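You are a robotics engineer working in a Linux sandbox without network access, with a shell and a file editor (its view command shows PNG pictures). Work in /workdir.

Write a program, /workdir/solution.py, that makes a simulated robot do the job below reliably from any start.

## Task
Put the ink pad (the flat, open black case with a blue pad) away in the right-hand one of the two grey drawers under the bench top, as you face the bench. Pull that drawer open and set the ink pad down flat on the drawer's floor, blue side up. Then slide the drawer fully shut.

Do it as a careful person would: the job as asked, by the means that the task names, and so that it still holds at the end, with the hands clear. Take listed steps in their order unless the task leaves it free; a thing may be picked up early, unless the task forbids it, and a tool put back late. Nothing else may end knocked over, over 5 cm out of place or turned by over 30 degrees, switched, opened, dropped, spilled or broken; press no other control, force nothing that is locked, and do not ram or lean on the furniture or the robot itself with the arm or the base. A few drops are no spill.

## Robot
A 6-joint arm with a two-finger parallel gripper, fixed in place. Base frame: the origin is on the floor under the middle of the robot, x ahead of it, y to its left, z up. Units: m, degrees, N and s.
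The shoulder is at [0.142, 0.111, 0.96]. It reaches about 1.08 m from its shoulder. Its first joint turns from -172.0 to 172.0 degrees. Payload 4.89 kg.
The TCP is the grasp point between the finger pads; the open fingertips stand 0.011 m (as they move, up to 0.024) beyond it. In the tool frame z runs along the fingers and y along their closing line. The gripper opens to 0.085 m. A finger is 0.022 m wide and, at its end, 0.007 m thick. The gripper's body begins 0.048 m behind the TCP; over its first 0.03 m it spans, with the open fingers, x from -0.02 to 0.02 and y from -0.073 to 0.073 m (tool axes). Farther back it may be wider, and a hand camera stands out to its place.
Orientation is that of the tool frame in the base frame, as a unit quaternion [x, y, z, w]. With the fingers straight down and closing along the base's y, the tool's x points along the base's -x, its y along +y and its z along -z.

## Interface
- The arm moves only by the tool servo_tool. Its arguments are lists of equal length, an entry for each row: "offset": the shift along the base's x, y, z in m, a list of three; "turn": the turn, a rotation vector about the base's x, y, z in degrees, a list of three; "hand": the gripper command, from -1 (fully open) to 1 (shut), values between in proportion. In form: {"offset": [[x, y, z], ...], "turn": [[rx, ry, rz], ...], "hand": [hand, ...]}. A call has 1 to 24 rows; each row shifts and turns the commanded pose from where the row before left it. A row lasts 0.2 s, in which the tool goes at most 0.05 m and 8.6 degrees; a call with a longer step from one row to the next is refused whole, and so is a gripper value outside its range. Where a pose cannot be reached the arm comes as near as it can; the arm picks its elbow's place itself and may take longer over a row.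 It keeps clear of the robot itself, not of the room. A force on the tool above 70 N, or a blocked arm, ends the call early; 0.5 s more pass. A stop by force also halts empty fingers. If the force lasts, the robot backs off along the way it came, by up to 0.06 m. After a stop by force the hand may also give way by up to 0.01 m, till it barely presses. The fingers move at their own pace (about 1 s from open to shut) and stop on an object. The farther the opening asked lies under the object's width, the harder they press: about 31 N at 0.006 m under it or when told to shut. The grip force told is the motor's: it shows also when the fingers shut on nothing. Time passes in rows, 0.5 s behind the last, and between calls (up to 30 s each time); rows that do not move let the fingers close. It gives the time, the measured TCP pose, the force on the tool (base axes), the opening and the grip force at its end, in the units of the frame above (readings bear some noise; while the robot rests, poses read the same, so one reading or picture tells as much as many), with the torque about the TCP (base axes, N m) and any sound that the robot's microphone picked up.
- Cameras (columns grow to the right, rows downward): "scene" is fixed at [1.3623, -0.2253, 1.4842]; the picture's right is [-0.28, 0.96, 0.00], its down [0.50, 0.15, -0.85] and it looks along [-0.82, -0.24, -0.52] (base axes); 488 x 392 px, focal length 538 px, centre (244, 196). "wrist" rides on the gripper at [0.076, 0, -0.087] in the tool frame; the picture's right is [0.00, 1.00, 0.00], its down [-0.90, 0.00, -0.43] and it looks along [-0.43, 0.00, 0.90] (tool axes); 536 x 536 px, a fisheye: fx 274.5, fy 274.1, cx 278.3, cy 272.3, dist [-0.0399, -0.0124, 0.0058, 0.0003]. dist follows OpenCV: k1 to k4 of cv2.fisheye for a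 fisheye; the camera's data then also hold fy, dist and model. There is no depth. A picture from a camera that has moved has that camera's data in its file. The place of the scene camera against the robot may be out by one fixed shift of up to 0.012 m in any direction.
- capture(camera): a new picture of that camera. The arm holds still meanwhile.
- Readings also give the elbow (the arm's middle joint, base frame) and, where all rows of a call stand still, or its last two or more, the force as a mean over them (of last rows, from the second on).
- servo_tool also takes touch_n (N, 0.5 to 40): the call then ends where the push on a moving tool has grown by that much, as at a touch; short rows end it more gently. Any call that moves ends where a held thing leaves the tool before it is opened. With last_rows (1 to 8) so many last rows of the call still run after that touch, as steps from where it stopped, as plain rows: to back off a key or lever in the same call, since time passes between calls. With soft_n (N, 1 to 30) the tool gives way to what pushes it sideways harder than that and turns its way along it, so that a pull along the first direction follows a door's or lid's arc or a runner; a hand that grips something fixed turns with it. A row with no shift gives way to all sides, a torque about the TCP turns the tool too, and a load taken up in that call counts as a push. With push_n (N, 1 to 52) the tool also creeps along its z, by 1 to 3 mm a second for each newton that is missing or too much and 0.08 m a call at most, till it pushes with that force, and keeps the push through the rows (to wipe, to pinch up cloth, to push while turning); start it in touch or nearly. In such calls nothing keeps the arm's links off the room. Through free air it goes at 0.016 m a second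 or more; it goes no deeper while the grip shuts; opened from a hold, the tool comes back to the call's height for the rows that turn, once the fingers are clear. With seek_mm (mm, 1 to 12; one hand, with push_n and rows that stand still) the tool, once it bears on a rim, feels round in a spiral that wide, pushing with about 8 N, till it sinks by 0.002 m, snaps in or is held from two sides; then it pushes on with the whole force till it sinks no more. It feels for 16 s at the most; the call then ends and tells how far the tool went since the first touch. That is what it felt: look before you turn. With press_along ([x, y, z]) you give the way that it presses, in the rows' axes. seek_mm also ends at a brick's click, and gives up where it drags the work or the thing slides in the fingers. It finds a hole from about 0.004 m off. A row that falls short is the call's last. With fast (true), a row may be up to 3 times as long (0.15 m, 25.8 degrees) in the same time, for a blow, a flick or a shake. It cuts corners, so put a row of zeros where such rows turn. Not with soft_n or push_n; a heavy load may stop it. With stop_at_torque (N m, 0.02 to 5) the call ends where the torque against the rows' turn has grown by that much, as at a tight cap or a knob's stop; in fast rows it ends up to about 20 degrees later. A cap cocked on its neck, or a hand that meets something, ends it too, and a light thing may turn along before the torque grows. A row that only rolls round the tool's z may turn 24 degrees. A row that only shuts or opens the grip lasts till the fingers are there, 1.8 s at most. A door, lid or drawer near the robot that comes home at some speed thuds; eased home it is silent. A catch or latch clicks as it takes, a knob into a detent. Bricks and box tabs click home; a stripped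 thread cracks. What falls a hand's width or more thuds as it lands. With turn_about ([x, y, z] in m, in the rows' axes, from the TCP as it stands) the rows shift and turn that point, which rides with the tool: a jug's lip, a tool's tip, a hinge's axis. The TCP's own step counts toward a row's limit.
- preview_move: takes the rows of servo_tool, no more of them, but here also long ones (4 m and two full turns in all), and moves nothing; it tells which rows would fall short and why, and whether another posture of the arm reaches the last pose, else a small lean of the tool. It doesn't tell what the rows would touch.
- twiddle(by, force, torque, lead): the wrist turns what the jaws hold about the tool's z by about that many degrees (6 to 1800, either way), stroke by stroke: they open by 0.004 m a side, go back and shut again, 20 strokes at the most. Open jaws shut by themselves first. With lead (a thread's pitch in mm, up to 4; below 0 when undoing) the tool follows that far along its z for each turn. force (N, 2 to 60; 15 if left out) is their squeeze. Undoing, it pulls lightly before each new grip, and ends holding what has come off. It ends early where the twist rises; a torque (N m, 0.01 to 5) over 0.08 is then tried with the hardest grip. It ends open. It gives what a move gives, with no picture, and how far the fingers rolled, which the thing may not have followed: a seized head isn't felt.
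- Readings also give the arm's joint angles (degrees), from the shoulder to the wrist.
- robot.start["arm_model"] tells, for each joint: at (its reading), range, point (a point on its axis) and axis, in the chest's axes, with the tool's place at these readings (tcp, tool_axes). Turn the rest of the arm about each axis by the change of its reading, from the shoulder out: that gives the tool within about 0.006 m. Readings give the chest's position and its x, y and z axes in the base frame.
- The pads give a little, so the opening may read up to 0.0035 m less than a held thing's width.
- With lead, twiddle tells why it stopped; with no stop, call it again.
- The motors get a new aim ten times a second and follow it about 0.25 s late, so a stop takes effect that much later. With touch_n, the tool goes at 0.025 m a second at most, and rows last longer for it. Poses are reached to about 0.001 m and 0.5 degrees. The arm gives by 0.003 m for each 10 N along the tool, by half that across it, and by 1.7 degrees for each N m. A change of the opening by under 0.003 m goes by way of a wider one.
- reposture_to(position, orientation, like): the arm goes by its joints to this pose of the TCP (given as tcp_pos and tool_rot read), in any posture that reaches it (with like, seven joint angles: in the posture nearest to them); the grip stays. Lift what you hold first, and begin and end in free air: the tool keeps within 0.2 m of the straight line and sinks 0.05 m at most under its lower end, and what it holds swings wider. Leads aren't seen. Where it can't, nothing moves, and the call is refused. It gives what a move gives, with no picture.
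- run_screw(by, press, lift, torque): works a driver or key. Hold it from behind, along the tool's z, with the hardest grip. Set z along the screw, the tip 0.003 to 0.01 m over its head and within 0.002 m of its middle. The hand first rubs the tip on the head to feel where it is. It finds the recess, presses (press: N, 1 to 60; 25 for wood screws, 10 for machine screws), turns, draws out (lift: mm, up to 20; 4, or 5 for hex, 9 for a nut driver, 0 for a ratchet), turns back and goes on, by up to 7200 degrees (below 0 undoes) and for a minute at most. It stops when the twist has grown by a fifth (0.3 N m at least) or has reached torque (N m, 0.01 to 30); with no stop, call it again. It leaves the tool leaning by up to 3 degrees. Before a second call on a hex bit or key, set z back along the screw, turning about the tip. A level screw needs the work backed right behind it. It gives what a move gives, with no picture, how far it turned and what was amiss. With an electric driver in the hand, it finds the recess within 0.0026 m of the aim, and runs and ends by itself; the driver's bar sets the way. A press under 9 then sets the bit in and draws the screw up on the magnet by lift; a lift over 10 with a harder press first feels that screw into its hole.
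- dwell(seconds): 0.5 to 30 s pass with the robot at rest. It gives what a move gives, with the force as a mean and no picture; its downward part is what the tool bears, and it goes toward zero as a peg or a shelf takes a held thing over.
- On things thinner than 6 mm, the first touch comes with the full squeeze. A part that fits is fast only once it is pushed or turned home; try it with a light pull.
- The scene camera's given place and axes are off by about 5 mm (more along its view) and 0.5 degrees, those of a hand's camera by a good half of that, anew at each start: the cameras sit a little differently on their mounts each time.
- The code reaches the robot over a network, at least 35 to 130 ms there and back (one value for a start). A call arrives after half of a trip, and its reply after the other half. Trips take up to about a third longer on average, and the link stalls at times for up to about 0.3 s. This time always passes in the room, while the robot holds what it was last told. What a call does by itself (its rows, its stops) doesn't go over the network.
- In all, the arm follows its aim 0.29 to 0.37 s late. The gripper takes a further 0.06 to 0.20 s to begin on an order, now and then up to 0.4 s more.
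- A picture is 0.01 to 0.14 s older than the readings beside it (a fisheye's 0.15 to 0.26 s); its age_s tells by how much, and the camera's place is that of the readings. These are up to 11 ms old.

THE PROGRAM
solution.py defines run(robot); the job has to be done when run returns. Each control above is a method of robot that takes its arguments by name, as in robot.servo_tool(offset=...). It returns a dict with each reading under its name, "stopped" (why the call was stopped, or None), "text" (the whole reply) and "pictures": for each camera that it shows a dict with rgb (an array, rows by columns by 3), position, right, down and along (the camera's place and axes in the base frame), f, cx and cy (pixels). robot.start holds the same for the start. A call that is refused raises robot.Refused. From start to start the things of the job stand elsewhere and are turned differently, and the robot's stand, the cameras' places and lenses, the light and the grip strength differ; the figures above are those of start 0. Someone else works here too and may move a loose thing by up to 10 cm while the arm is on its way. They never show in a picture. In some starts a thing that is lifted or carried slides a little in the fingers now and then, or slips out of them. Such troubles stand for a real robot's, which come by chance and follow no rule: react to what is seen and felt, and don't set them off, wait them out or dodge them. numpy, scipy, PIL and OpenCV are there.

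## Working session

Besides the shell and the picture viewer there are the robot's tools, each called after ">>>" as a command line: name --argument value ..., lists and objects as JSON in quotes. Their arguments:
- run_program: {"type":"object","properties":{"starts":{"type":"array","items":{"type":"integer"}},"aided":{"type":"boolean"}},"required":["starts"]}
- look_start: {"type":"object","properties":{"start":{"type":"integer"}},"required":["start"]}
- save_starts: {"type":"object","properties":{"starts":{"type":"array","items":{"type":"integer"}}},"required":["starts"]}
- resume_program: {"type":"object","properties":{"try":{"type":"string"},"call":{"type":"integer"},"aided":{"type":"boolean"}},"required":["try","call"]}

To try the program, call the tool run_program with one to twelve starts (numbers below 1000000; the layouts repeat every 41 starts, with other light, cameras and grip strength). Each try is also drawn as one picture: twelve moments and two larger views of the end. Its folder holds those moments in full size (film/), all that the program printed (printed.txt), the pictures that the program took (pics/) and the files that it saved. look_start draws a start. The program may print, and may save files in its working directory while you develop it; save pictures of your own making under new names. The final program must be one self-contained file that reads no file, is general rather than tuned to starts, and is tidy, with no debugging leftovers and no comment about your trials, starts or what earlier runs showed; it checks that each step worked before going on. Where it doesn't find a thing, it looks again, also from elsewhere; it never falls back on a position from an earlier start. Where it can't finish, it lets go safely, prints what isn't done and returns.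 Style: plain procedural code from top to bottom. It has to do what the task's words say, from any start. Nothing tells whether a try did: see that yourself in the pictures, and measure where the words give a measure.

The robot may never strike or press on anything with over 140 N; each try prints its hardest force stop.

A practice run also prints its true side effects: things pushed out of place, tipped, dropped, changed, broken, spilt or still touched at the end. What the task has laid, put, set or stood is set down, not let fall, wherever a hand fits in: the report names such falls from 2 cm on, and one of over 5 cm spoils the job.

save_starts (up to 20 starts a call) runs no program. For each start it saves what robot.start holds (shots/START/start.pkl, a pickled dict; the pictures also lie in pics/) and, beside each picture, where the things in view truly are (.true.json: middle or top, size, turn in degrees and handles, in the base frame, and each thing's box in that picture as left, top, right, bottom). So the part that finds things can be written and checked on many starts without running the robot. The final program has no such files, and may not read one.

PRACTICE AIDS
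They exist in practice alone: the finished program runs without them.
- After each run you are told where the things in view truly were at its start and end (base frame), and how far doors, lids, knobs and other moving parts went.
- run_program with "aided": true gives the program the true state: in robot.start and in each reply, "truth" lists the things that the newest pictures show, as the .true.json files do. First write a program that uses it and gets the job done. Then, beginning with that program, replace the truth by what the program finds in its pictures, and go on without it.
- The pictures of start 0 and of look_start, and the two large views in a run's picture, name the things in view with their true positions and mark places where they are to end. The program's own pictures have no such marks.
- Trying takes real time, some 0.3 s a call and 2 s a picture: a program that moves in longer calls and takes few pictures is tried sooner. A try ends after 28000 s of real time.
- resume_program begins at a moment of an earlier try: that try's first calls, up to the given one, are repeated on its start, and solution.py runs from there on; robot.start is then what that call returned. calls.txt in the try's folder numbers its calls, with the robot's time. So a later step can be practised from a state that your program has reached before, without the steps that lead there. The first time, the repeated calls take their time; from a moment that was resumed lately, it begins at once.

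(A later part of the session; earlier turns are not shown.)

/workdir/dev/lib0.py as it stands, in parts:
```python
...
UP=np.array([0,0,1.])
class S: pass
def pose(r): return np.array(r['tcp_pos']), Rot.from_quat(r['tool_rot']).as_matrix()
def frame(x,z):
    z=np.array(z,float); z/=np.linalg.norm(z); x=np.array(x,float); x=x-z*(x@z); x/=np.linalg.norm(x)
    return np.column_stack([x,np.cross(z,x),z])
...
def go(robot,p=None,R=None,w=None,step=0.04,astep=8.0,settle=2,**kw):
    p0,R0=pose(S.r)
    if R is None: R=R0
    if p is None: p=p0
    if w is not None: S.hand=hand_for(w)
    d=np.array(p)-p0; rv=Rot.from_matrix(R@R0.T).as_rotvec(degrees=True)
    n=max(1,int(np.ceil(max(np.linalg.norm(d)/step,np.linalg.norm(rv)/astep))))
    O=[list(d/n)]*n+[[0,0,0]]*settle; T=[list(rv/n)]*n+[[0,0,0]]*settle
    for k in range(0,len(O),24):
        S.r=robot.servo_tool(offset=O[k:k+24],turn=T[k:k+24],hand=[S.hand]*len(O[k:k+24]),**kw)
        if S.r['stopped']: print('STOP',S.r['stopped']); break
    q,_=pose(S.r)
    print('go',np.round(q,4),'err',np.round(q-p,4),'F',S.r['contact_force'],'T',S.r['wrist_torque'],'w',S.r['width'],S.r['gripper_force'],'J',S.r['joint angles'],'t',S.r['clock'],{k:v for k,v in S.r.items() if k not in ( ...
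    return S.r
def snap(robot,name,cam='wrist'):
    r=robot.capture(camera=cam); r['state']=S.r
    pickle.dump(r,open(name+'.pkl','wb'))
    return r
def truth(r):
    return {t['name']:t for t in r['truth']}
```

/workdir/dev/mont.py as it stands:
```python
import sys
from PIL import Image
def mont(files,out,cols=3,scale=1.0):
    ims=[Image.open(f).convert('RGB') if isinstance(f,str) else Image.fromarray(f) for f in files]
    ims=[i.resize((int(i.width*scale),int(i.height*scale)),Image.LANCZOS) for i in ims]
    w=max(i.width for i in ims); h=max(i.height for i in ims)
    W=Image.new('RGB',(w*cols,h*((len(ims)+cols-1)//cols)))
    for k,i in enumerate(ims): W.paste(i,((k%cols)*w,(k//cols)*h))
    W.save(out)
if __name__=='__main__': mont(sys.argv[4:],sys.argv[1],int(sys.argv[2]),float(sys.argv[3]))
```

View /workdir/dev/v.png

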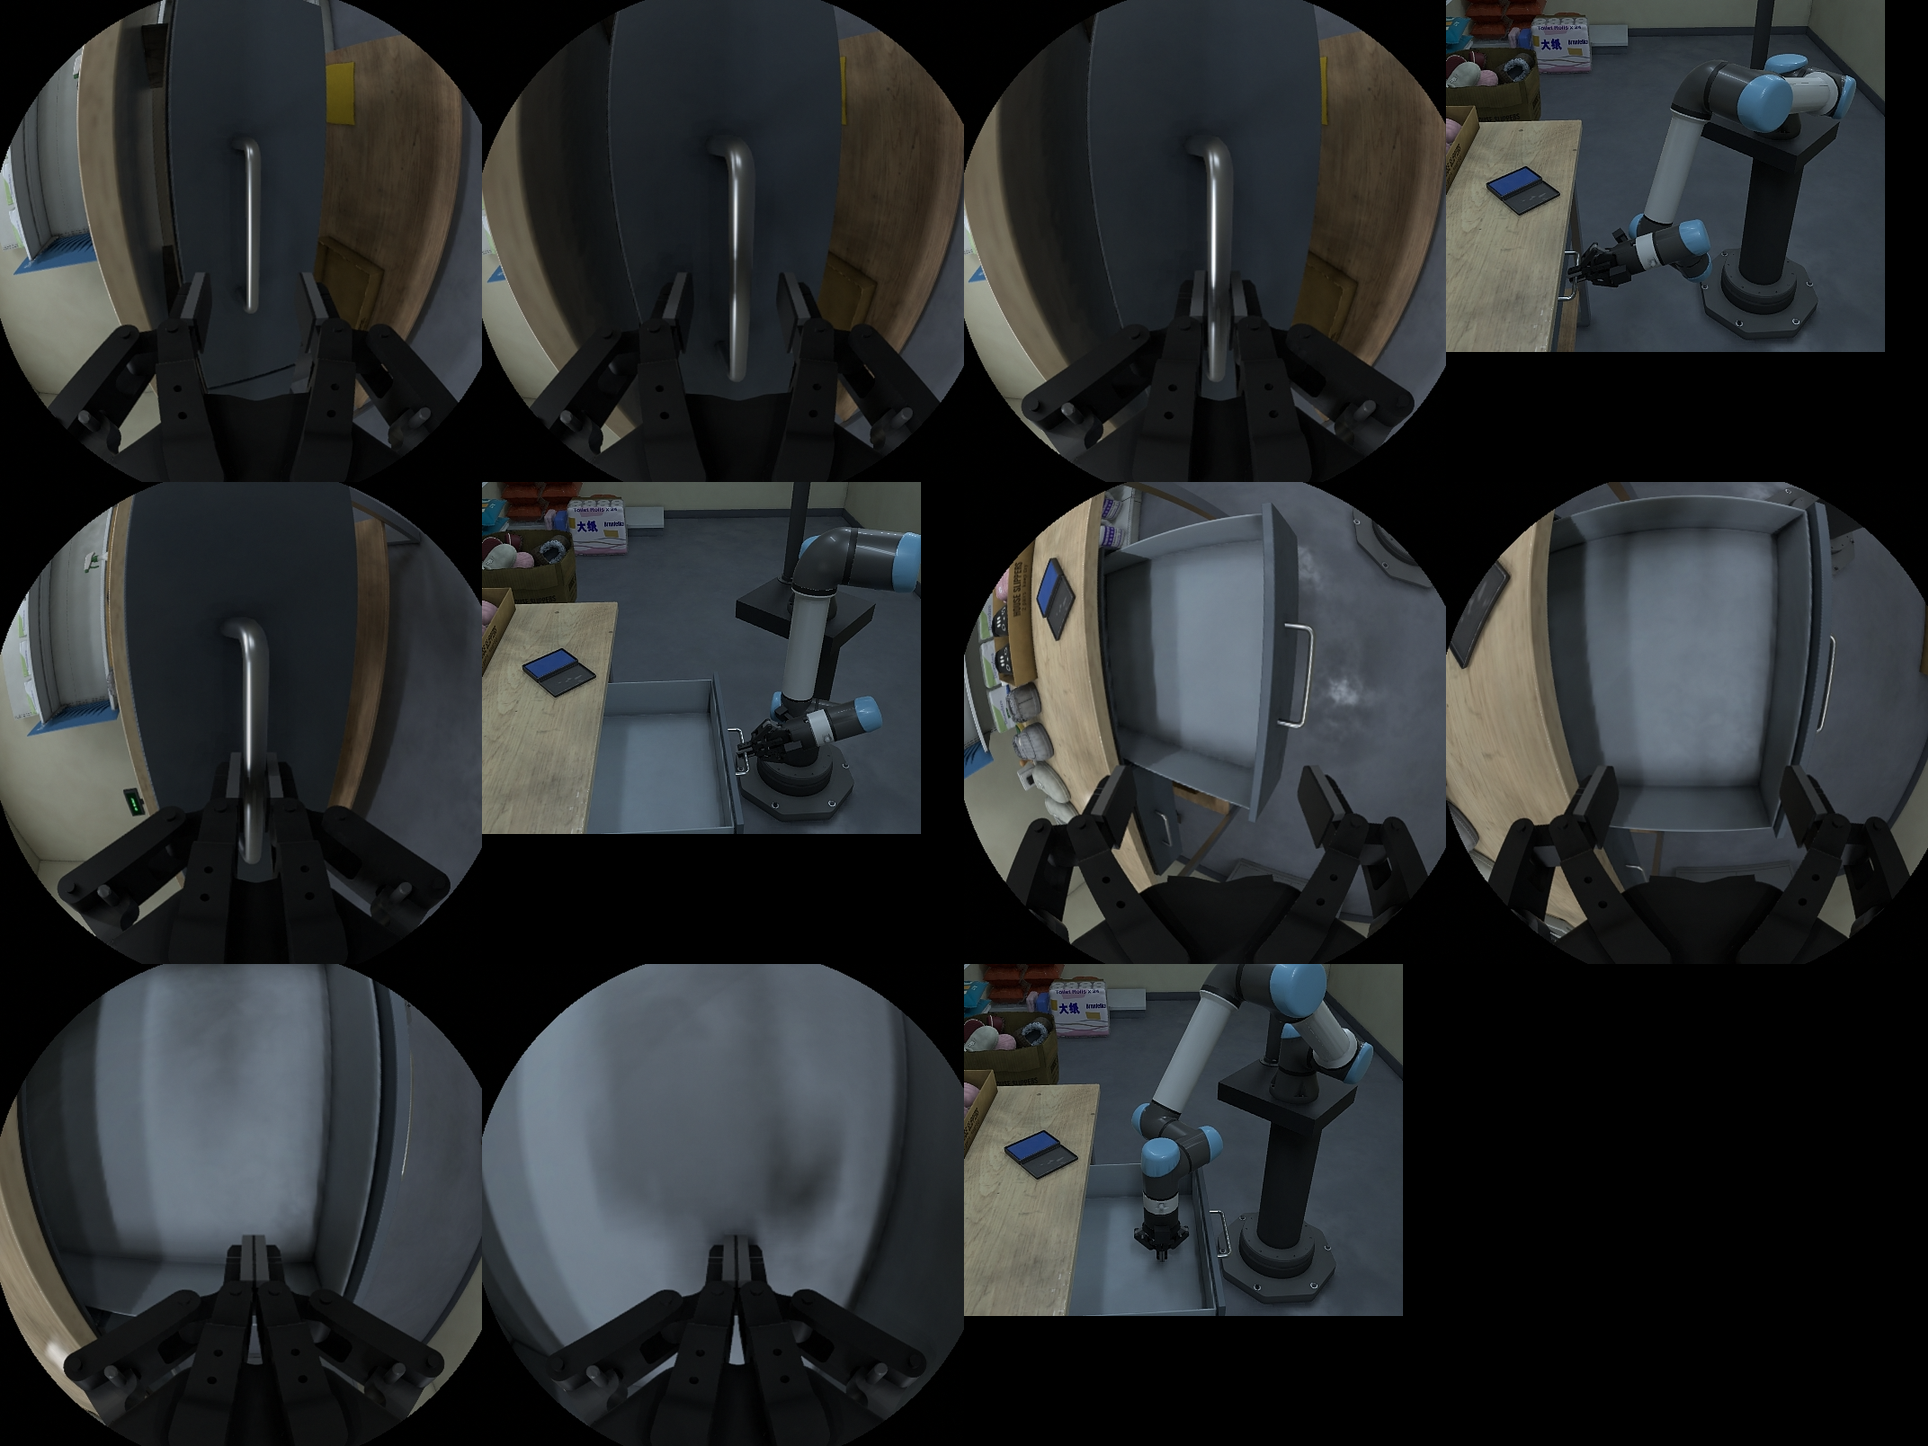

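```bash
cd /workdir; sed -n '28,47p' runs/006_start8/calls.txt | tr '\n' ';'; sed -i "s/^    print('go'.*/    print('go',np.round(q,4),'err',np.round(q-p,4),'F',S.r.get('mean force',S.r['contact_force']),'T',S.r['wrist_torque'],'w',S.r['width'],S.r['gripper_force'],{k:v for k,v in S.r.items() if not k.startswith('stopped') and k not in ('mean force','text', 'clock', 'tcp_pos', 'tool_rot', 'contact_force', 'wrist_torque', 'width', 'gripper_force', 'joint angles', 'elbow', \"joints allow a turn about the tool's z of\", 'chest position', 'chest axes', 'truth', 'pictures')})/; s/print('STOP',S.r\['stopped'\])/print('STOP',S.r['stopped'][:60])/" dev/lib0.py
cat > dev/e3.py <<'E'
def run(robot):
    S.r=robot.start; S.hand=1
    T=truth(snap(robot,'s','scene')); print(T)
    d=T['right bench drawer']; pad=T['ink pad']
    n=np.array(d['axis']); n/=np.linalg.norm(n); h=np.array(d['handles'][0]); rt=np.cross(UP,n)
    c=np.array(pad['centre'])
    y=np.radians(pad['yaw']); a=np.array([np.cos(y),np.sin(y),0]); b=np.array([np.sin(y),-np.cos(y),0])
    if a@rt<0: a=-a
    R=frame(a,-UP)
    for off in (-0.037*b,-0.072*b,-0.037*b+0.06*a,-0.012*b):
        go(robot,c+off+UP*0.045,R); go(robot,c+off+UP*0.045,R)
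        go(robot,c+off+UP*0.0,touch_n=2,settle=0,step=0.003)
        go(robot,c+off+UP*0.045)
    g=c+0.037*b; g[2]=0.85
    go(robot,g+UP*0.06,w=0.085,settle=5); go(robot,g+UP*0.06); snap(robot,'a')
    go(robot,g+UP*0.0,touch_n=2,settle=0,step=0.003); snap(robot,'b')
    go(robot,pose(S.r)[0]+UP*0.0065); snap(robot,'b2')
    go(robot,w=0,settle=4); snap(robot,'c')
    go(robot,pose(S.r)[0]+UP*0.03,step=0.01,settle=8); print(truth(snap(robot,'d'))['ink pad']); snap(robot,'ds','scene')
    p=h-n*0.15; p[2]=0.91
    go(robot,p,frame(rt,-UP),step=0.025); print(truth(snap(robot,'e'))['ink pad'])
    p[2]=0.70
    go(robot,p,step=0.025); snap(robot,'f')
    p[2]=0.66
    go(robot,p,touch_n=3,step=0.003,settle=0); print(truth(snap(robot,'g'))['ink pad']); snap(robot,'gs','scene')
    go(robot,w=0.085,settle=3)
    p[2]=0.85
    go(robot,p);print(truth(snap(robot,'h'))['ink pad'])
E
cat dev/lib0.py dev/e3.py > solution.py
```

```text
28 43.7 s servo_tool;29 43.8 s capture;30 43.9 s capture;31 46.4 s servo_tool;32 49.2 s servo_tool;33 52.5 s servo_tool;34 54.0 s servo_tool;35 55.4 s servo_tool;36 56.8 s servo_tool;37 60.2 s servo_tool;38 61.8 s servo_tool;39 63.1 s servo_tool;40 64.7 s servo_tool;41 67.7 s servo_tool;42 69.3 s servo_tool;43 70.6 s servo_tool;44 72.4 s servo_tool;45 75.8 s servo_tool;46 77.4 s servo_tool;47 78.7 s servo_tool;
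```

>>> resume_program --try "runs/006_start8" --call 47 --aided true

```text
start 8: the program ran to its end; ended at 140 s after 40 calls; force stops 0; side effects: ink pad was dropped, not set down; ink pad was let fall 12 cm into its place; picture: runs/007_start8/film.png
truly, at the start (base frame, m): right bench drawer middle [0.979, -0.184, 0.691], slid to 0.0 (shut 0.0, open 0.38); ink pad middle [0.815, -0.238, 0.858], turned -4.0 degrees
truly, at the end (base frame, m): right bench drawer middle [0.766, 0.028, 0.691], slid to 0.3009 (shut 0.0, open 0.38); ink pad middle [0.72, 0.082, 0.661], turned 45.0 degrees; right bench drawer inside top [0.828, -0.034, 0.653], turned -135.0 degrees
truly, parts that move: right bench drawer slides from 0 (shut) to 380 (open) mm: 0 at the start, 0 to 300.9 on the way, 300.9 at the end
  0.0004] F [0.41, 0.03, 0.31] T [0.02, -0.02, 0.04] w 0.0 20.7 {}
go [ 0.8371 -0.2897  0.9033] err [-0.0001 -0.0007  0.0003] F [0.05, -0.12, 0.18] T [0.03, 0.0, -0.01] w 0.0 20.9 {}
STOP stopped in row 11: the force on the tool changed by as much 
go [ 0.8358 -0.289   0.8778] err [-0.0014  0.      0.0198] F [0.1, 0.3, 0.8] T [0.03, -0.02, -0.02] w 0.0 18.1 {}
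go [ 0.8348 -0.2896  0.903 ] err [-0.0024 -0.0006  0.    ] F [-0.31, 0.17, 0.33] T [0.01, -0.01, 0.0] w 0.0 20.1 {}
go [ 0.8377 -0.338   0.9098] err [ 0.0013 -0.     -0.0002] F [-0.13, 0.07, 0.33] T [0.02, -0.02, -0.03] w 0.0849 0.0 {}
go [ 0.8372 -0.3376  0.9103] err [0.0008 0.0004 0.0003] F [0.08, 0.13, -0.07] T [0.0, -0.01, -0.03] w 0.0849 0.1 {}
STOP stopped in row 18: the force on the tool changed by as much 
go [ 0.8369 -0.337   0.8647] err [0.0005 0.001  0.0147] F [0.8, -0.5, 1.4] T [0.04, 0.0, 0.04] w 0.0852 0.6 {}
go [ 0.8378 -0.3361  0.8709] err [ 0.0009  0.0009 -0.0003] F [0.32, 0.12, 0.07] T [-0.01, -0.01, -0.01] w 0.0851 0.0 {}
go [ 0.8377 -0.336   0.871 ] err [-0.0001  0.0001  0.0001] F [0.1, 0.28, 0.12] T [-0.06, -0.06, 0.05] w 0.0761 28.2 {}
go [ 0.8376 -0.3376  0.9011] err [-0.0001 -0.0016  0.0001] F [0.24, -0.02, -0.6] T [-0.03, -0.03, 0.01] w 0.0761 27.3 {}
{'name': 'ink pad', 'centre': [0.837, -0.303, 0.888], 'size': [0.11, 0.144, 0.016], 'yaw': -1.0, 'tilt': 0, 'foot_top_z': [0.88, 0.896]}
go [0.7352 0.0586 0.9104] err [ 0.0021 -0.0023  0.0004] F [-0.02, 0.25, -1.04] T [0.0, -0.01, 0.02] w 0.0722 27.3 {}
{'name': 'ink pad', 'centre': [0.709, 0.083, 0.894], 'size': [0.11, 0.144, 0.016], 'yaw': 45.0, 'tilt': 2, 'foot_top_z': [0.883, 0.904]}
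STOP stopped in row 8: the held thing left the tool; the commande
go [0.7347 0.0635 0.7677] err [0.0016 0.0026 0.0677] F [0.1, -0.8, -0.9] T [-0.02, 0.05, 0.02] w 0.0224 1.4 {}
STOP stopped in row 4: the force on the tool changed by as much a
go [0.7341 0.0601 0.6908] err [ 0.001  -0.0008  0.0308] F [0.0, 0.2, 0.3] T [-0.02, 0.01, 0.01] w 0.0 21.8 {}
{'name': 'ink pad', 'centre': [0.729, 0.073, 0.661], 'size': [0.11, 0.144, 0.016], 'yaw': 39.0, 'tilt': 0, 'foot_top_z': [0.653, 0.669]}
go [0.7342 0.0601 0.6904] err [ 0.0001  0.     -0.0004] F [0.27, -0.15, 0.24] T [0.01, 0.01, -0.01] w 0.0852 0.0 {}
go [0.7328 0.0608 0.8486] err [-0.0003 -0.0001 -0.0014] F [-0.53, -0.23, 0.6] T [0.01, 0.01, 0.02] w 0.0852 0.1 {}
{'name': 'ink pad', 'centre': [0.72, 0.082, 0.661], 'size': [0.11, 0.144, 0.016], 'yaw': 45.0, 'tilt': 0, 'foot_top_z': [0.653, 0.669]}
```

```bash
cd /workdir; cut -c1-250 runs/007_start8/printed.txt | head -19 | grep -A1 STOP ; python3 - <<'E'
import sys,pickle; sys.path.insert(0,'dev')
from mont import mont
ims=[pickle.load(open(f'runs/007_start8/{n}.pkl','rb'))['pictures']['wrist']['rgb'] for n in ('a','b','c','d','e','f')]
mont(ims,'dev/v.png',3,1.2)
E
```

```text
STOP stopped in row 12: the force on the tool changed by as much 
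go [ 0.8372 -0.264   0.8779] err [-0.0004  0.      0.0199] F [0.4, -0.7, 0.6] T [0.0, -0.01, -0.04] w 0.0 17.6 {}
--
STOP stopped in row 9: the force on the tool changed by as much a
go [ 0.8375 -0.2286  0.8824] err [-0.0008  0.0004  0.0244] F [-0.2, -0.4, -0.2] T [0.01, -0.01, 0.0] w 0.0 20.3 {}
--
STOP stopped in row 10: the force on the tool changed by as much 
go [ 0.7773 -0.2634  0.8826] err [-0.0004 -0.0004  0.0246] F [0.1, -0.8, 1.0] T [-0.01, -0.01, 0.01] w 0.0 18.2 {}
--
STOP stopped in row 11: the force on the tool changed by as much 
```

View /workdir/dev/v.png

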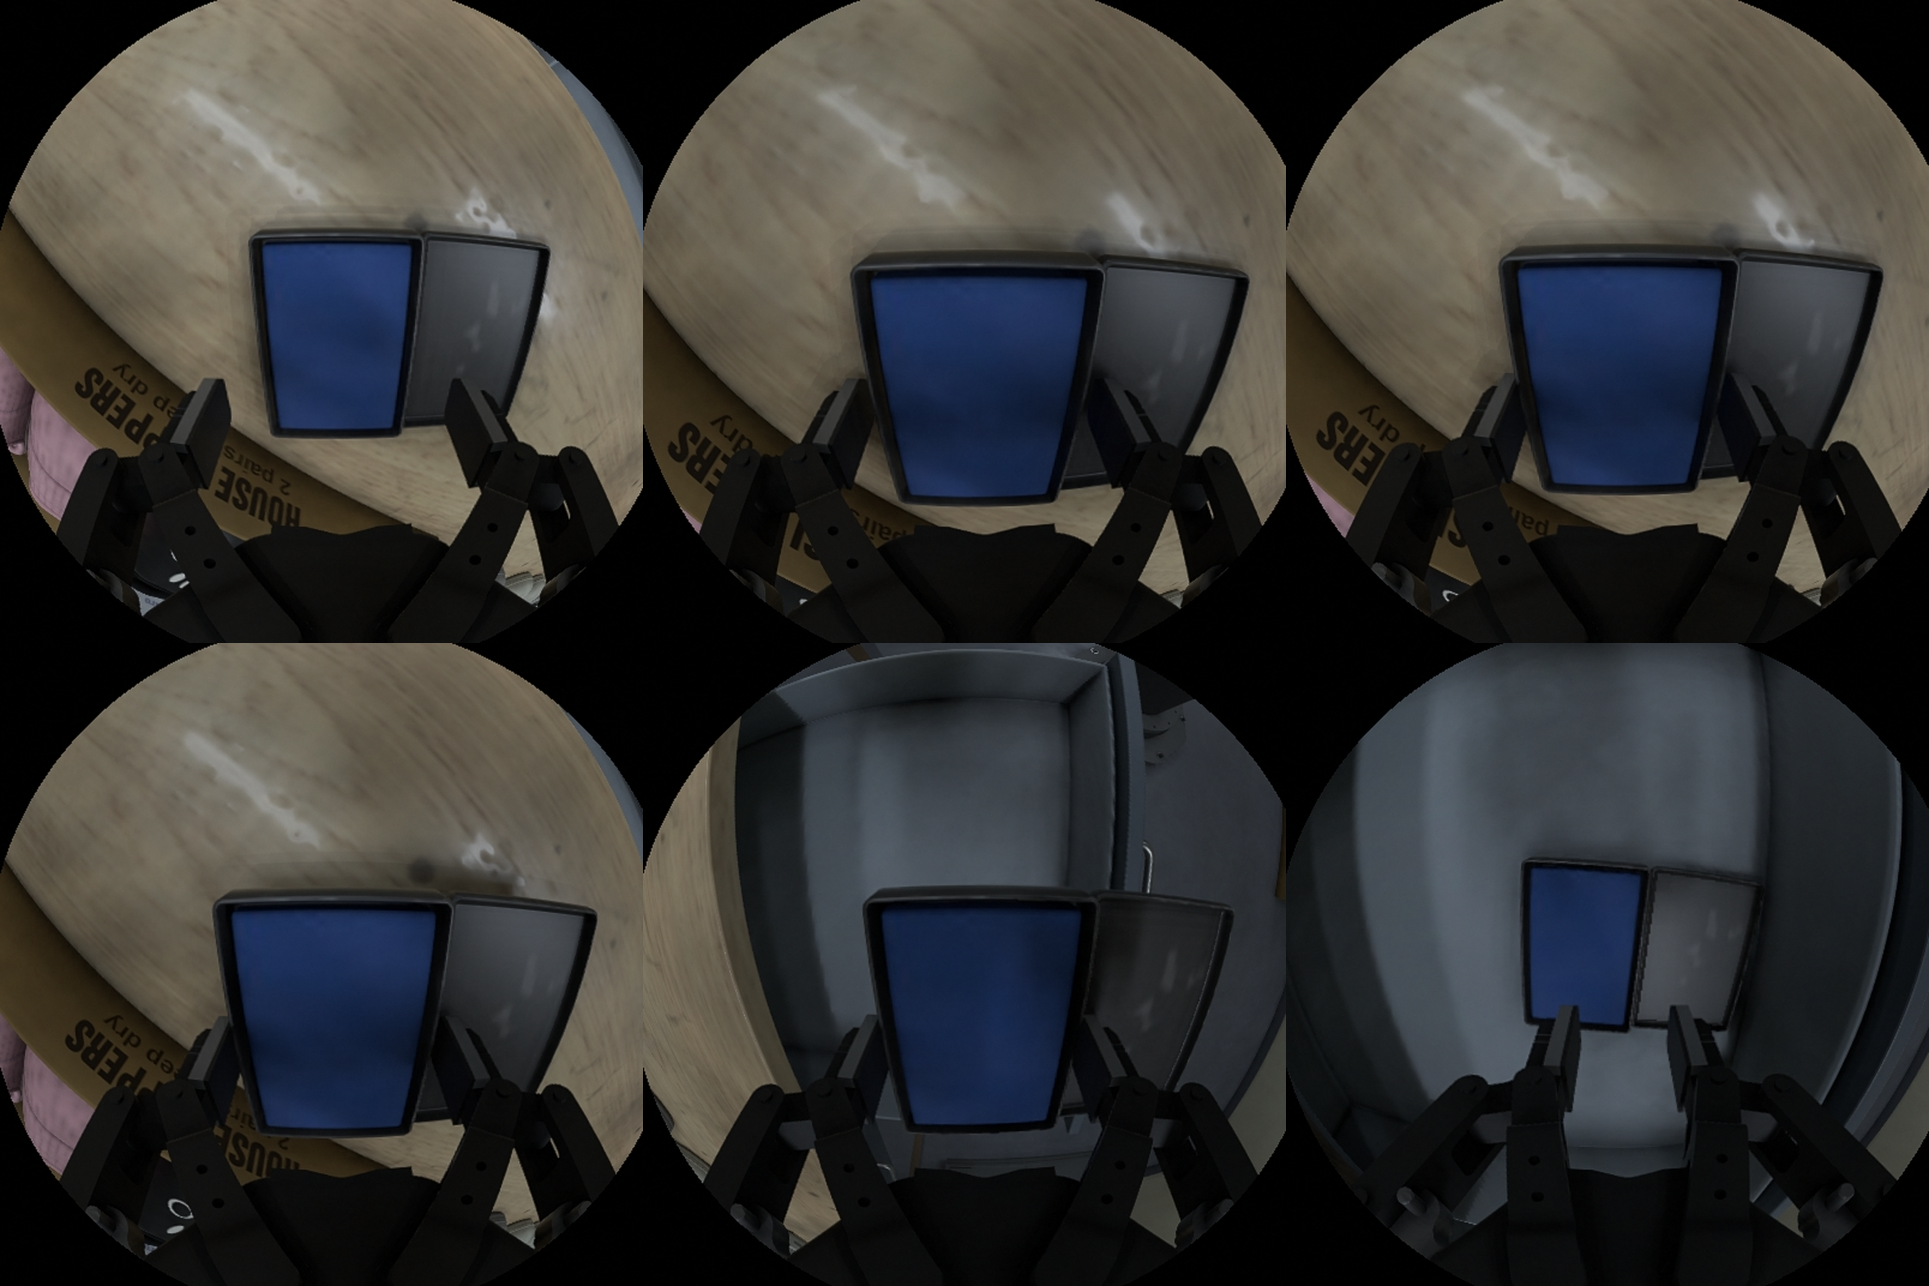

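```bash
cd /workdir; cat > dev/e4.py <<'E'
def rep(robot):
    t=truth(robot.capture(camera='wrist')).get('ink pad')
    p,R=pose(S.r)
    if t: print('   rel',np.round((np.array(t['centre'])-p)@R,4),'tilt',t['tilt'],'z',t['centre'][2],'t',S.r['clock'])
def run(robot):
    S.r=robot.start; S.hand=1
    T=truth(snap(robot,'s','scene'))
    d=T['right bench drawer']; pad=T['ink pad']
    n=np.array(d['axis']); n/=np.linalg.norm(n); h=np.array(d['handles'][0]); rt=np.cross(UP,n)
    c=np.array(pad['centre'])
    y=np.radians(pad['yaw']); a=np.array([np.cos(y),np.sin(y),0]); b=np.array([np.sin(y),-np.cos(y),0])
    if a@rt<0: a=-a
    R=frame(a,-UP)
    g=c+0.034*b; g[2]=0.85
    go(robot,g+UP*0.06,R,w=0.085,settle=5); go(robot,g+UP*0.03)
    go(robot,g+UP*0.0,touch_n=2,settle=0,step=0.003); snap(robot,'b')
    go(robot,pose(S.r)[0]+UP*0.002)
    go(robot,w=0,settle=4); rep(robot)
    go(robot,pose(S.r)[0]+UP*0.03,step=0.01); rep(robot)
    p=h-n*0.17; p[2]=0.90
    p0,R0=pose(S.r); rv=Rot.from_matrix(frame(rt,-UP)@R0.T).as_rotvec()
    for k in range(1,6):
        go(robot,p0+(p-p0)*k/5,Rot.from_rotvec(rv*k/5).as_matrix()@R0,step=0.025,settle=0); rep(robot)
    for z in (0.85,0.8,0.75,0.70):
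        p[2]=z
        go(robot,p,step=0.025,settle=0); rep(robot)
    p[2]=0.66
    go(robot,p,touch_n=3,step=0.003,settle=0); rep(robot)
    go(robot,w=0.085,settle=3)
    p[2]=0.85
    go(robot,p);print(truth(snap(robot,'h'))['ink pad'])
E
cat dev/lib0.py dev/e4.py > solution.py
```

```text
(no output)
```

>>> resume_program --try "runs/006_start8" --call 47 --aided true

```text
start 8: the program ran to its end; ended at 111 s after 33 calls; force stops 0; side effects: none; picture: runs/008_start8/film.png
truly, at the start (base frame, m): right bench drawer middle [0.979, -0.184, 0.691], slid to 0.0 (shut 0.0, open 0.38); ink pad middle [0.815, -0.238, 0.858], turned -4.0 degrees
truly, at the end (base frame, m): right bench drawer middle [0.769, 0.026, 0.691], slid to 0.2971 (shut 0.0, open 0.38); ink pad middle [0.725, 0.073, 0.661], turned 45.0 degrees; right bench drawer inside top [0.831, -0.037, 0.653], turned -135.0 degrees
truly, parts that move: right bench drawer slides from 0 (shut) to 380 (open) mm: 0 at the start, 0 to 297.1 on the way, 297.1 at the end
.01] w 0.0847 0.0 {}
go [ 0.8353 -0.3342  0.8685] err [ 0.0004 -0.0002  0.0015] F [-0.21, 0.25, 2.08] T [0.18, -0.19, -0.02] w 0.0759 27.3 {}
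   rel [-0.0021  0.0342  0.0106] tilt 0 z 0.858 t 87.8
go [ 0.8366 -0.3338  0.8975] err [ 0.0013  0.0004 -0.001 ] F [-0.06, -0.06, -0.78] T [-0.02, -0.04, 0.01] w 0.0759 27.2 {}
   rel [-0.0018  0.0339  0.0104] tilt 1 z 0.887 t 89.8
go [ 0.8174 -0.2567  0.8981] err [-0.0013  0.001   0.0001] F [-0.2, 0.7, -1.2] T [-0.01, 0.0, -0.01] w 0.0759 27.3 {}
   rel [-0.0014  0.0338  0.0101] tilt 1 z 0.888 t 91.5
go [ 0.8016 -0.1815  0.9007] err [0.0008 0.0001 0.0022] F [0.4, 0.3, -0.5] T [0.0, 0.04, 0.01] w 0.0759 27.0 {}
   rel [-0.0018  0.0346  0.0106] tilt 0 z 0.89 t 93.1
go [ 0.7813 -0.1076  0.8967] err [-0.0017 -0.0022 -0.0023] F [-0.2, -0.6, -0.5] T [-0.02, 0.0, 0.01] w 0.0725 26.7 {}
   rel [-0.002   0.0355  0.0168] tilt 2 z 0.88 t 95.6
go [ 0.7664 -0.0291  0.899 ] err [ 0.0013  0.0002 -0.0005] F [0.3, 0.9, -0.9] T [0.0, -0.04, 0.02] w 0.0725 27.4 {}
   rel [-0.0018  0.0358  0.0169] tilt 2 z 0.882 t 97.3
go [0.746  0.0483 0.8998] err [-0.0012  0.0015 -0.0002] F [-0.3, 0.1, -1.5] T [0.0, 0.03, -0.02] w 0.0725 27.5 {}
   rel [-0.0018  0.0358  0.0169] tilt 2 z 0.883 t 98.9
go [0.7481 0.0459 0.8502] err [ 0.0009 -0.0009  0.0002] F [0.0, 0.0, -0.9] T [-0.02, 0.0, 0.01] w 0.0725 27.7 {}
   rel [-0.002   0.0362  0.0173] tilt 2 z 0.833 t 100.1
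go [0.7474 0.0465 0.8008] err [ 0.0002 -0.0003  0.0008] F [-0.3, 0.2, -0.5] T [0.0, -0.02, 0.0] w 0.0725 26.8 {}
   rel [-0.0014  0.036   0.0169] tilt 2 z 0.784 t 101.6
go [0.7466 0.0467 0.7492] err [-0.0006 -0.0001 -0.0008] F [0.4, -0.4, -1.3] T [0.0, -0.02, 0.02] w 0.0725 27.4 {}
   rel [-0.0018  0.0352  0.0173] tilt 2 z 0.732 t 103.0
go [0.7443 0.0495 0.6974] err [-0.0029  0.0027 -0.0026] F [0.1, 0.0, -0.8] T [0.0, -0.01, 0.02] w 0.0725 27.6 {}
   rel [-0.0015  0.0359  0.0165] tilt 2 z 0.681 t 104.2
STOP stopped in row 10: the force on the tool changed by as much 
go [0.7489 0.0461 0.6798] err [ 0.0017 -0.0007  0.0198] F [0.5, 0.1, -1.1] T [-0.02, 0.01, 0.0] w 0.0725 27.2 {}
   rel [-0.0021  0.0358  0.017 ] tilt 2 z 0.663 t 106.8
go [0.7494 0.0454 0.68  ] err [ 0.0005 -0.0007  0.0002] F [-0.05, 0.13, -0.02] T [0.01, -0.01, 0.0] w 0.085 0.1 {}
go [0.7499 0.0472 0.8501] err [0.0027 0.0004 0.0001] F [-0.07, 0.03, 0.18] T [0.0, 0.0, -0.01] w 0.085 0.1 {}
{'name': 'ink pad', 'centre': [0.725, 0.073, 0.661], 'size': [0.11, 0.144, 0.016], 'yaw': 45.0, 'tilt': 0, 'foot_top_z': [0.653, 0.669]}
```

```bash
cd /workdir; cut -c1-200 runs/008_start8/printed.txt | head -24
```

```text
go [ 0.8352 -0.3364  0.9103] err [-0.0012 -0.0014  0.0003] F [0.24, -0.25, 0.01] T [0.02, 0.01, -0.01] w 0.0847 0.0 {}
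go [ 0.836  -0.3344  0.8802] err [-0.0004  0.0006  0.0002] F [0.31, -0.1, -0.22] T [-0.03, 0.02, -0.03] w 0.0847 0.1 {}
STOP stopped in row 8: the force on the tool changed by as much a
go [ 0.8356 -0.3348  0.8648] err [-0.0008  0.0002  0.0148] F [-0.9, -0.2, 1.1] T [0.01, 0.01, 0.01] w 0.0847 0.2 {}
go [ 0.8349 -0.334   0.867 ] err [-0.0007  0.0008  0.0002] F [-0.22, -0.06, 0.32] T [0.02, 0.03, -0.01] w 0.0847 0.0 {}
go [ 0.8353 -0.3342  0.8685] err [ 0.0004 -0.0002  0.0015] F [-0.21, 0.25, 2.08] T [0.18, -0.19, -0.02] w 0.0759 27.3 {}
   rel [-0.0021  0.0342  0.0106] tilt 0 z 0.858 t 87.8
go [ 0.8366 -0.3338  0.8975] err [ 0.0013  0.0004 -0.001 ] F [-0.06, -0.06, -0.78] T [-0.02, -0.04, 0.01] w 0.0759 27.2 {}
   rel [-0.0018  0.0339  0.0104] tilt 1 z 0.887 t 89.8
go [ 0.8174 -0.2567  0.8981] err [-0.0013  0.001   0.0001] F [-0.2, 0.7, -1.2] T [-0.01, 0.0, -0.01] w 0.0759 27.3 {}
   rel [-0.0014  0.0338  0.0101] tilt 1 z 0.888 t 91.5
go [ 0.8016 -0.1815  0.9007] err [0.0008 0.0001 0.0022] F [0.4, 0.3, -0.5] T [0.0, 0.04, 0.01] w 0.0759 27.0 {}
   rel [-0.0018  0.0346  0.0106] tilt 0 z 0.89 t 93.1
go [ 0.7813 -0.1076  0.8967] err [-0.0017 -0.0022 -0.0023] F [-0.2, -0.6, -0.5] T [-0.02, 0.0, 0.01] w 0.0725 26.7 {}
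   rel [-0.002   0.0355  0.0168] tilt 2 z 0.88 t 95.6
go [ 0.7664 -0.0291  0.899 ] err [ 0.0013  0.0002 -0.0005] F [0.3, 0.9, -0.9] T [0.0, -0.04, 0.02] w 0.0725 27.4 {}
   rel [-0.0018  0.0358  0.0169] tilt 2 z 0.882 t 97.3
go [0.746  0.0483 0.8998] err [-0.0012  0.0015 -0.0002] F [-0.3, 0.1, -1.5] T [0.0, 0.03, -0.02] w 0.0725 27.5 {}
   rel [-0.0018  0.0358  0.0169] tilt 2 z 0.883 t 98.9
go [0.7481 0.0459 0.8502] err [ 0.0009 -0.0009  0.0002] F [0.0, 0.0, -0.9] T [-0.02, 0.0, 0.01] w 0.0725 27.7 {}
   rel [-0.002   0.0362  0.0173] tilt 2 z 0.833 t 100.1
go [0.7474 0.0465 0.8008] err [ 0.0002 -0.0003  0.0008] F [-0.3, 0.2, -0.5] T [0.0, -0.02, 0.0] w 0.0725 26.8 {}
   rel [-0.0014  0.036   0.0169] tilt 2 z 0.784 t 101.6
go [0.7466 0.0467 0.7492] err [-0.0006 -0.0001 -0.0008] F [0.4, -0.4, -1.3] T [0.0, -0.02, 0.02] w 0.0725 27.4 {}
```

```bash
cd /workdir; mkdir -p src; cat > src/a_head.py <<'E'
"""Put the ink pad away in the right-hand bench drawer and shut the drawer."""
from types import SimpleNamespace

import cv2
import numpy as np
from scipy import ndimage
from scipy.spatial.transform import Rotation

UP = np.array([0.0, 0.0, 1.0])

# The bench and its drawers (m).
BENCH_Z = 0.85
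BENCH_THICKNESS = 0.03

# The ink pad (m). Its two halves lie side by side, joined along their long sides.
BLUE_LENGTH, BLUE_WIDTH, BLUE_HEIGHT = 0.102, 0.063, 0.0145
CASE_LENGTH, HALF_WIDTH, HALF_SPACING = 0.11, 0.07, 0.074


class Unfinished(Exception):
    """A step could not be done."""


def unit(v):
    return np.asarray(v, float) / np.linalg.norm(v)


def level(v):
    """The horizontal part of a vector."""
    return np.array([v[0], v[1], 0.0])


def at_height(p, z):
    return np.array([p[0], p[1], z])

E
cat > src/b_cam.py <<'E'

# ---------------------------------------------------------------- cameras

def camera_axes(pic):
    return np.array([pic["right"], pic["down"], pic["along"]], float)


def fisheye_gain(pic, angle):
    k = pic["dist"]
    a = angle ** 2
    return 1 + a * (k[0] + a * (k[1] + a * (k[2] + a * k[3])))


def project(pic, points):
    """Pixels of points in the base frame."""
    q = (np.asarray(points, float) - pic["position"]) @ camera_axes(pic).T
    if "dist" in pic:
        r = np.hypot(q[..., 0], q[..., 1]) + 1e-12
        angle = np.minimum(np.arctan2(r, q[..., 2]), 1.6)
        scale = angle * fisheye_gain(pic, angle) / r
    else:
        scale = 1 / np.maximum(q[..., 2], 1e-3)
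    return np.stack([pic["cx"] + pic["f"] * scale * q[..., 0],
                     pic["cy"] + pic.get("fy", pic["f"]) * scale * q[..., 1]], -1)


def rays(pic, pixels):
    """Lines of sight of pixels, in the base frame."""
    pixels = np.asarray(pixels, float)
    x = (pixels[..., 0] - pic["cx"]) / pic["f"]
    y = (pixels[..., 1] - pic["cy"]) / pic.get("fy", pic["f"])
    z = np.ones_like(x)
    if "dist" in pic:
        r = np.hypot(x, y) + 1e-9
        angle = r
        for _ in range(10):
            angle = r / fisheye_gain(pic, angle)
        z = r / np.tan(angle)
    v = np.stack([x, y, z], -1)
    return v / np.linalg.norm(v, axis=-1, keepdims=True) @ camera_axes(pic)


def onto_level(pic, pixels, z):
    """Where the lines of sight of pixels meet the level plane at height z."""
    v = rays(pic, pixels)
    return pic["position"] + v * ((z - pic["position"][2]) / np.minimum(v[..., 2:], -1e-3))


def in_view(pic, points):
    uv = project(pic, points)
    rows, cols = pic["rgb"].shape[:2]
    inside = (uv > 1).all(-1) & (uv[..., 0] < cols - 2) & (uv[..., 1] < rows - 2)
    if "dist" in pic:
        inside &= np.hypot(uv[..., 0] - pic["cx"], uv[..., 1] - pic["cy"]) < 0.98 * pic["f"]
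    return inside


def colours(pic, points):
    """The picture's colours at a two-dimensional array of points."""
    uv = project(pic, points).astype(np.float32)
    return cv2.remap(pic["rgb"].astype(np.float32), uv[..., 0], uv[..., 1], cv2.INTER_LINEAR)


def lattice(origin, u, us, v, vs):
    """Points origin + a u + b v, with a row for each b and a column for each a."""
    return origin + np.asarray(us)[None, :, None] * u + np.asarray(vs)[:, None, None] * v

E
cat > dev/common.py <<'E'
import pickle, json, glob, os, sys, numpy as np, cv2
from PIL import Image
sys.path.insert(0,'/workdir/dev')
from mont import mont
SRC=''.join(open(f).read() for f in sorted(glob.glob('/workdir/src/*.py')))
exec(compile(SRC,'SRC','exec'),globals())
def load_start(i):
    s=pickle.load(open(f'/workdir/shots/{i}/start.pkl','rb')); th={}
    for c in ('scene','wrist'):
        for t in json.load(open(f'/workdir/shots/{i}/pics/000_{c}.true.json'))['things']: th[t['name']]=t
    return s,th
def load_pic(f):
    c=json.load(open(f[:-4]+'.json')); c={k:(np.array(v) if isinstance(v,list) else v) for k,v in c.items()}
    c['rgb']=np.array(Image.open(f).convert('RGB')); return c
def true_pad(t):
    y=np.radians(t['yaw']); b=np.array([np.sin(y),-np.cos(y),0])
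    return np.array(t['centre'])+0.037*b, -b
def true_bench(t):
    n=unit(t['axis']); return np.array(t['handles'][0]), n, np.cross(UP,n)
E
cat > dev/c1.py <<'E'
from common import *
for i in range(0,41,2):
    s,th=load_start(i); pic=s['pictures']['scene']; c,l=true_pad(th['ink pad']); h,n,rt=true_bench(th['right bench drawer'])
    a=np.cross(l,UP); g=np.linspace(-.02,.02,9)
    f=lambda p: np.round(np.median(colours(pic,lattice(p,a,g,l,g)).reshape(-1,3),0)).astype(int)
    print(i,'blue',f(at_height(c,.864)),'lid',f(at_height(c+l*.074,.854)),'wood',f(at_height(h-n*.06+rt*.4,.85)),'front',f(h+rt*.15-n*.036),'floor',f(at_height(h+n*.2+rt*.5,0)))
E
cd dev; python3 c1.py
```

```text
0 blue [ 43  66 124] lid [58 58 63] wood [144 128 109] front [35 40 46] floor [70 75 86]
2 blue [41 60 80] lid [48 51 52] wood [135 119  99] front [31 36 40] floor [67 70 77]
4 blue [ 40  59 100] lid [53 54 57] wood [142 126 109] front [32 37 43] floor [69 73 84]
6 blue [ 35  55 103] lid [41 44 50] wood [22 20 20] front [25 30 35] floor [59 65 75]
8 blue [ 36  60 112] lid [49 55 59] wood [118 114  96] front [39 47 54] floor [59 69 79]
10 blue [ 34  55 103] lid [44 47 50] wood [114 106  90] front [24 30 34] floor [55 62 71]
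12 blue [ 37  60 116] lid [48 52 58] wood [122 115 100] front [27 34 40] floor [58 66 78]
14 blue [ 35  56 107] lid [49 52 57] wood [120 112  97] front [28 34 38] floor [55 62 72]
16 blue [ 33  55 106] lid [39 43 47] wood [121 115 101] front [26 34 41] floor [57 67 78]
18 blue [ 34  55 105] lid [43 45 50] wood [124 113 100] front [25 30 36] floor [59 65 76]
20 blue [ 39  62 116] lid [53 56 61] wood [127 116  99] front [54 56 63] floor [65 72 83]
22 blue [ 32  56 107] lid [41 46 51] wood [20 24 26] front [23 29 35] floor [55 64 75]
24 blue [ 38  61 112] lid [48 50 53] wood [132 120 102] front [27 33 37] floor [58 65 73]
26 blue [ 34  56 102] lid [62 68 71] wood [118 111  91] front [100  97  84] floor [57 64 71]
28 blue [ 36  59 114] lid [43 47 53] wood [125 119 106] front [24 31 37] floor [57 65 78]
30 blue [ 36  57 106] lid [49 50 53] wood [123 110  92] front [29 34 39] floor [60 65 74]
32 blue [ 39  62 117] lid [49 51 55] wood [126 116  99] front [25 30 35] floor [61 68 78]
34 blue [ 42  68 130] lid [61 66 74] wood [139 129 113] front [42 50 60] floor [70 79 93]
36 blue [ 38  63 121] lid [46 50 56] wood [126 119 106] front [23 28 34] floor [58 66 78]
38 blue [ 33  55 107] lid [51 56 62] wood [112 106  93] front [38 40 46] floor [54 61 73]
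40 blue [ 36  58 105] lid [48 49 50] wood [121 108  88] front [27 31 34] floor [57 62 68]
```

>>> save_starts --starts '[41,43,46,48,49,53,58,60,61,64,67,68,71,74,75,79,81,115,156,197]'

```text
shots/41: start.pkl, pics/000_scene.true.json, pics/000_wrist.true.json
shots/43: start.pkl, pics/000_scene.true.json, pics/000_wrist.true.json
shots/46: start.pkl, pics/000_scene.true.json, pics/000_wrist.true.json
shots/48: start.pkl, pics/000_scene.true.json, pics/000_wrist.true.json
shots/49: start.pkl, pics/000_scene.true.json, pics/000_wrist.true.json
shots/53: start.pkl, pics/000_scene.true.json, pics/000_wrist.true.json
shots/58: start.pkl, pics/000_scene.true.json, pics/000_wrist.true.json
shots/60: start.pkl, pics/000_scene.true.json, pics/000_wrist.true.json
shots/61: start.pkl, pics/000_scene.true.json, pics/000_wrist.true.json
shots/64: start.pkl, pics/000_scene.true.json, pics/000_wrist.true.json
shots/67: start.pkl, pics/000_scene.true.json, pics/000_wrist.true.json
shots/68: start.pkl, pics/000_scene.true.json, pics/000_wrist.true.json
shots/71: start.pkl, pics/000_scene.true.json, pics/000_wrist.true.json
shots/74: start.pkl, pics/000_scene.true.json, pics/000_wrist.true.json
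shots/75: start.pkl, pics/000_scene.true.json, pics/000_wrist.true.json
shots/79: start.pkl, pics/000_scene.true.json, pics/000_wrist.true.json
shots/81: start.pkl, pics/000_scene.true.json, pics/000_wrist.true.json
shots/115: start.pkl, pics/000_scene.true.json, pics/000_wrist.true.json
shots/156: start.pkl, pics/000_scene.true.json, pics/000_wrist.true.json
shots/197: start.pkl, pics/000_scene.true.json, pics/000_wrist.true.json
```

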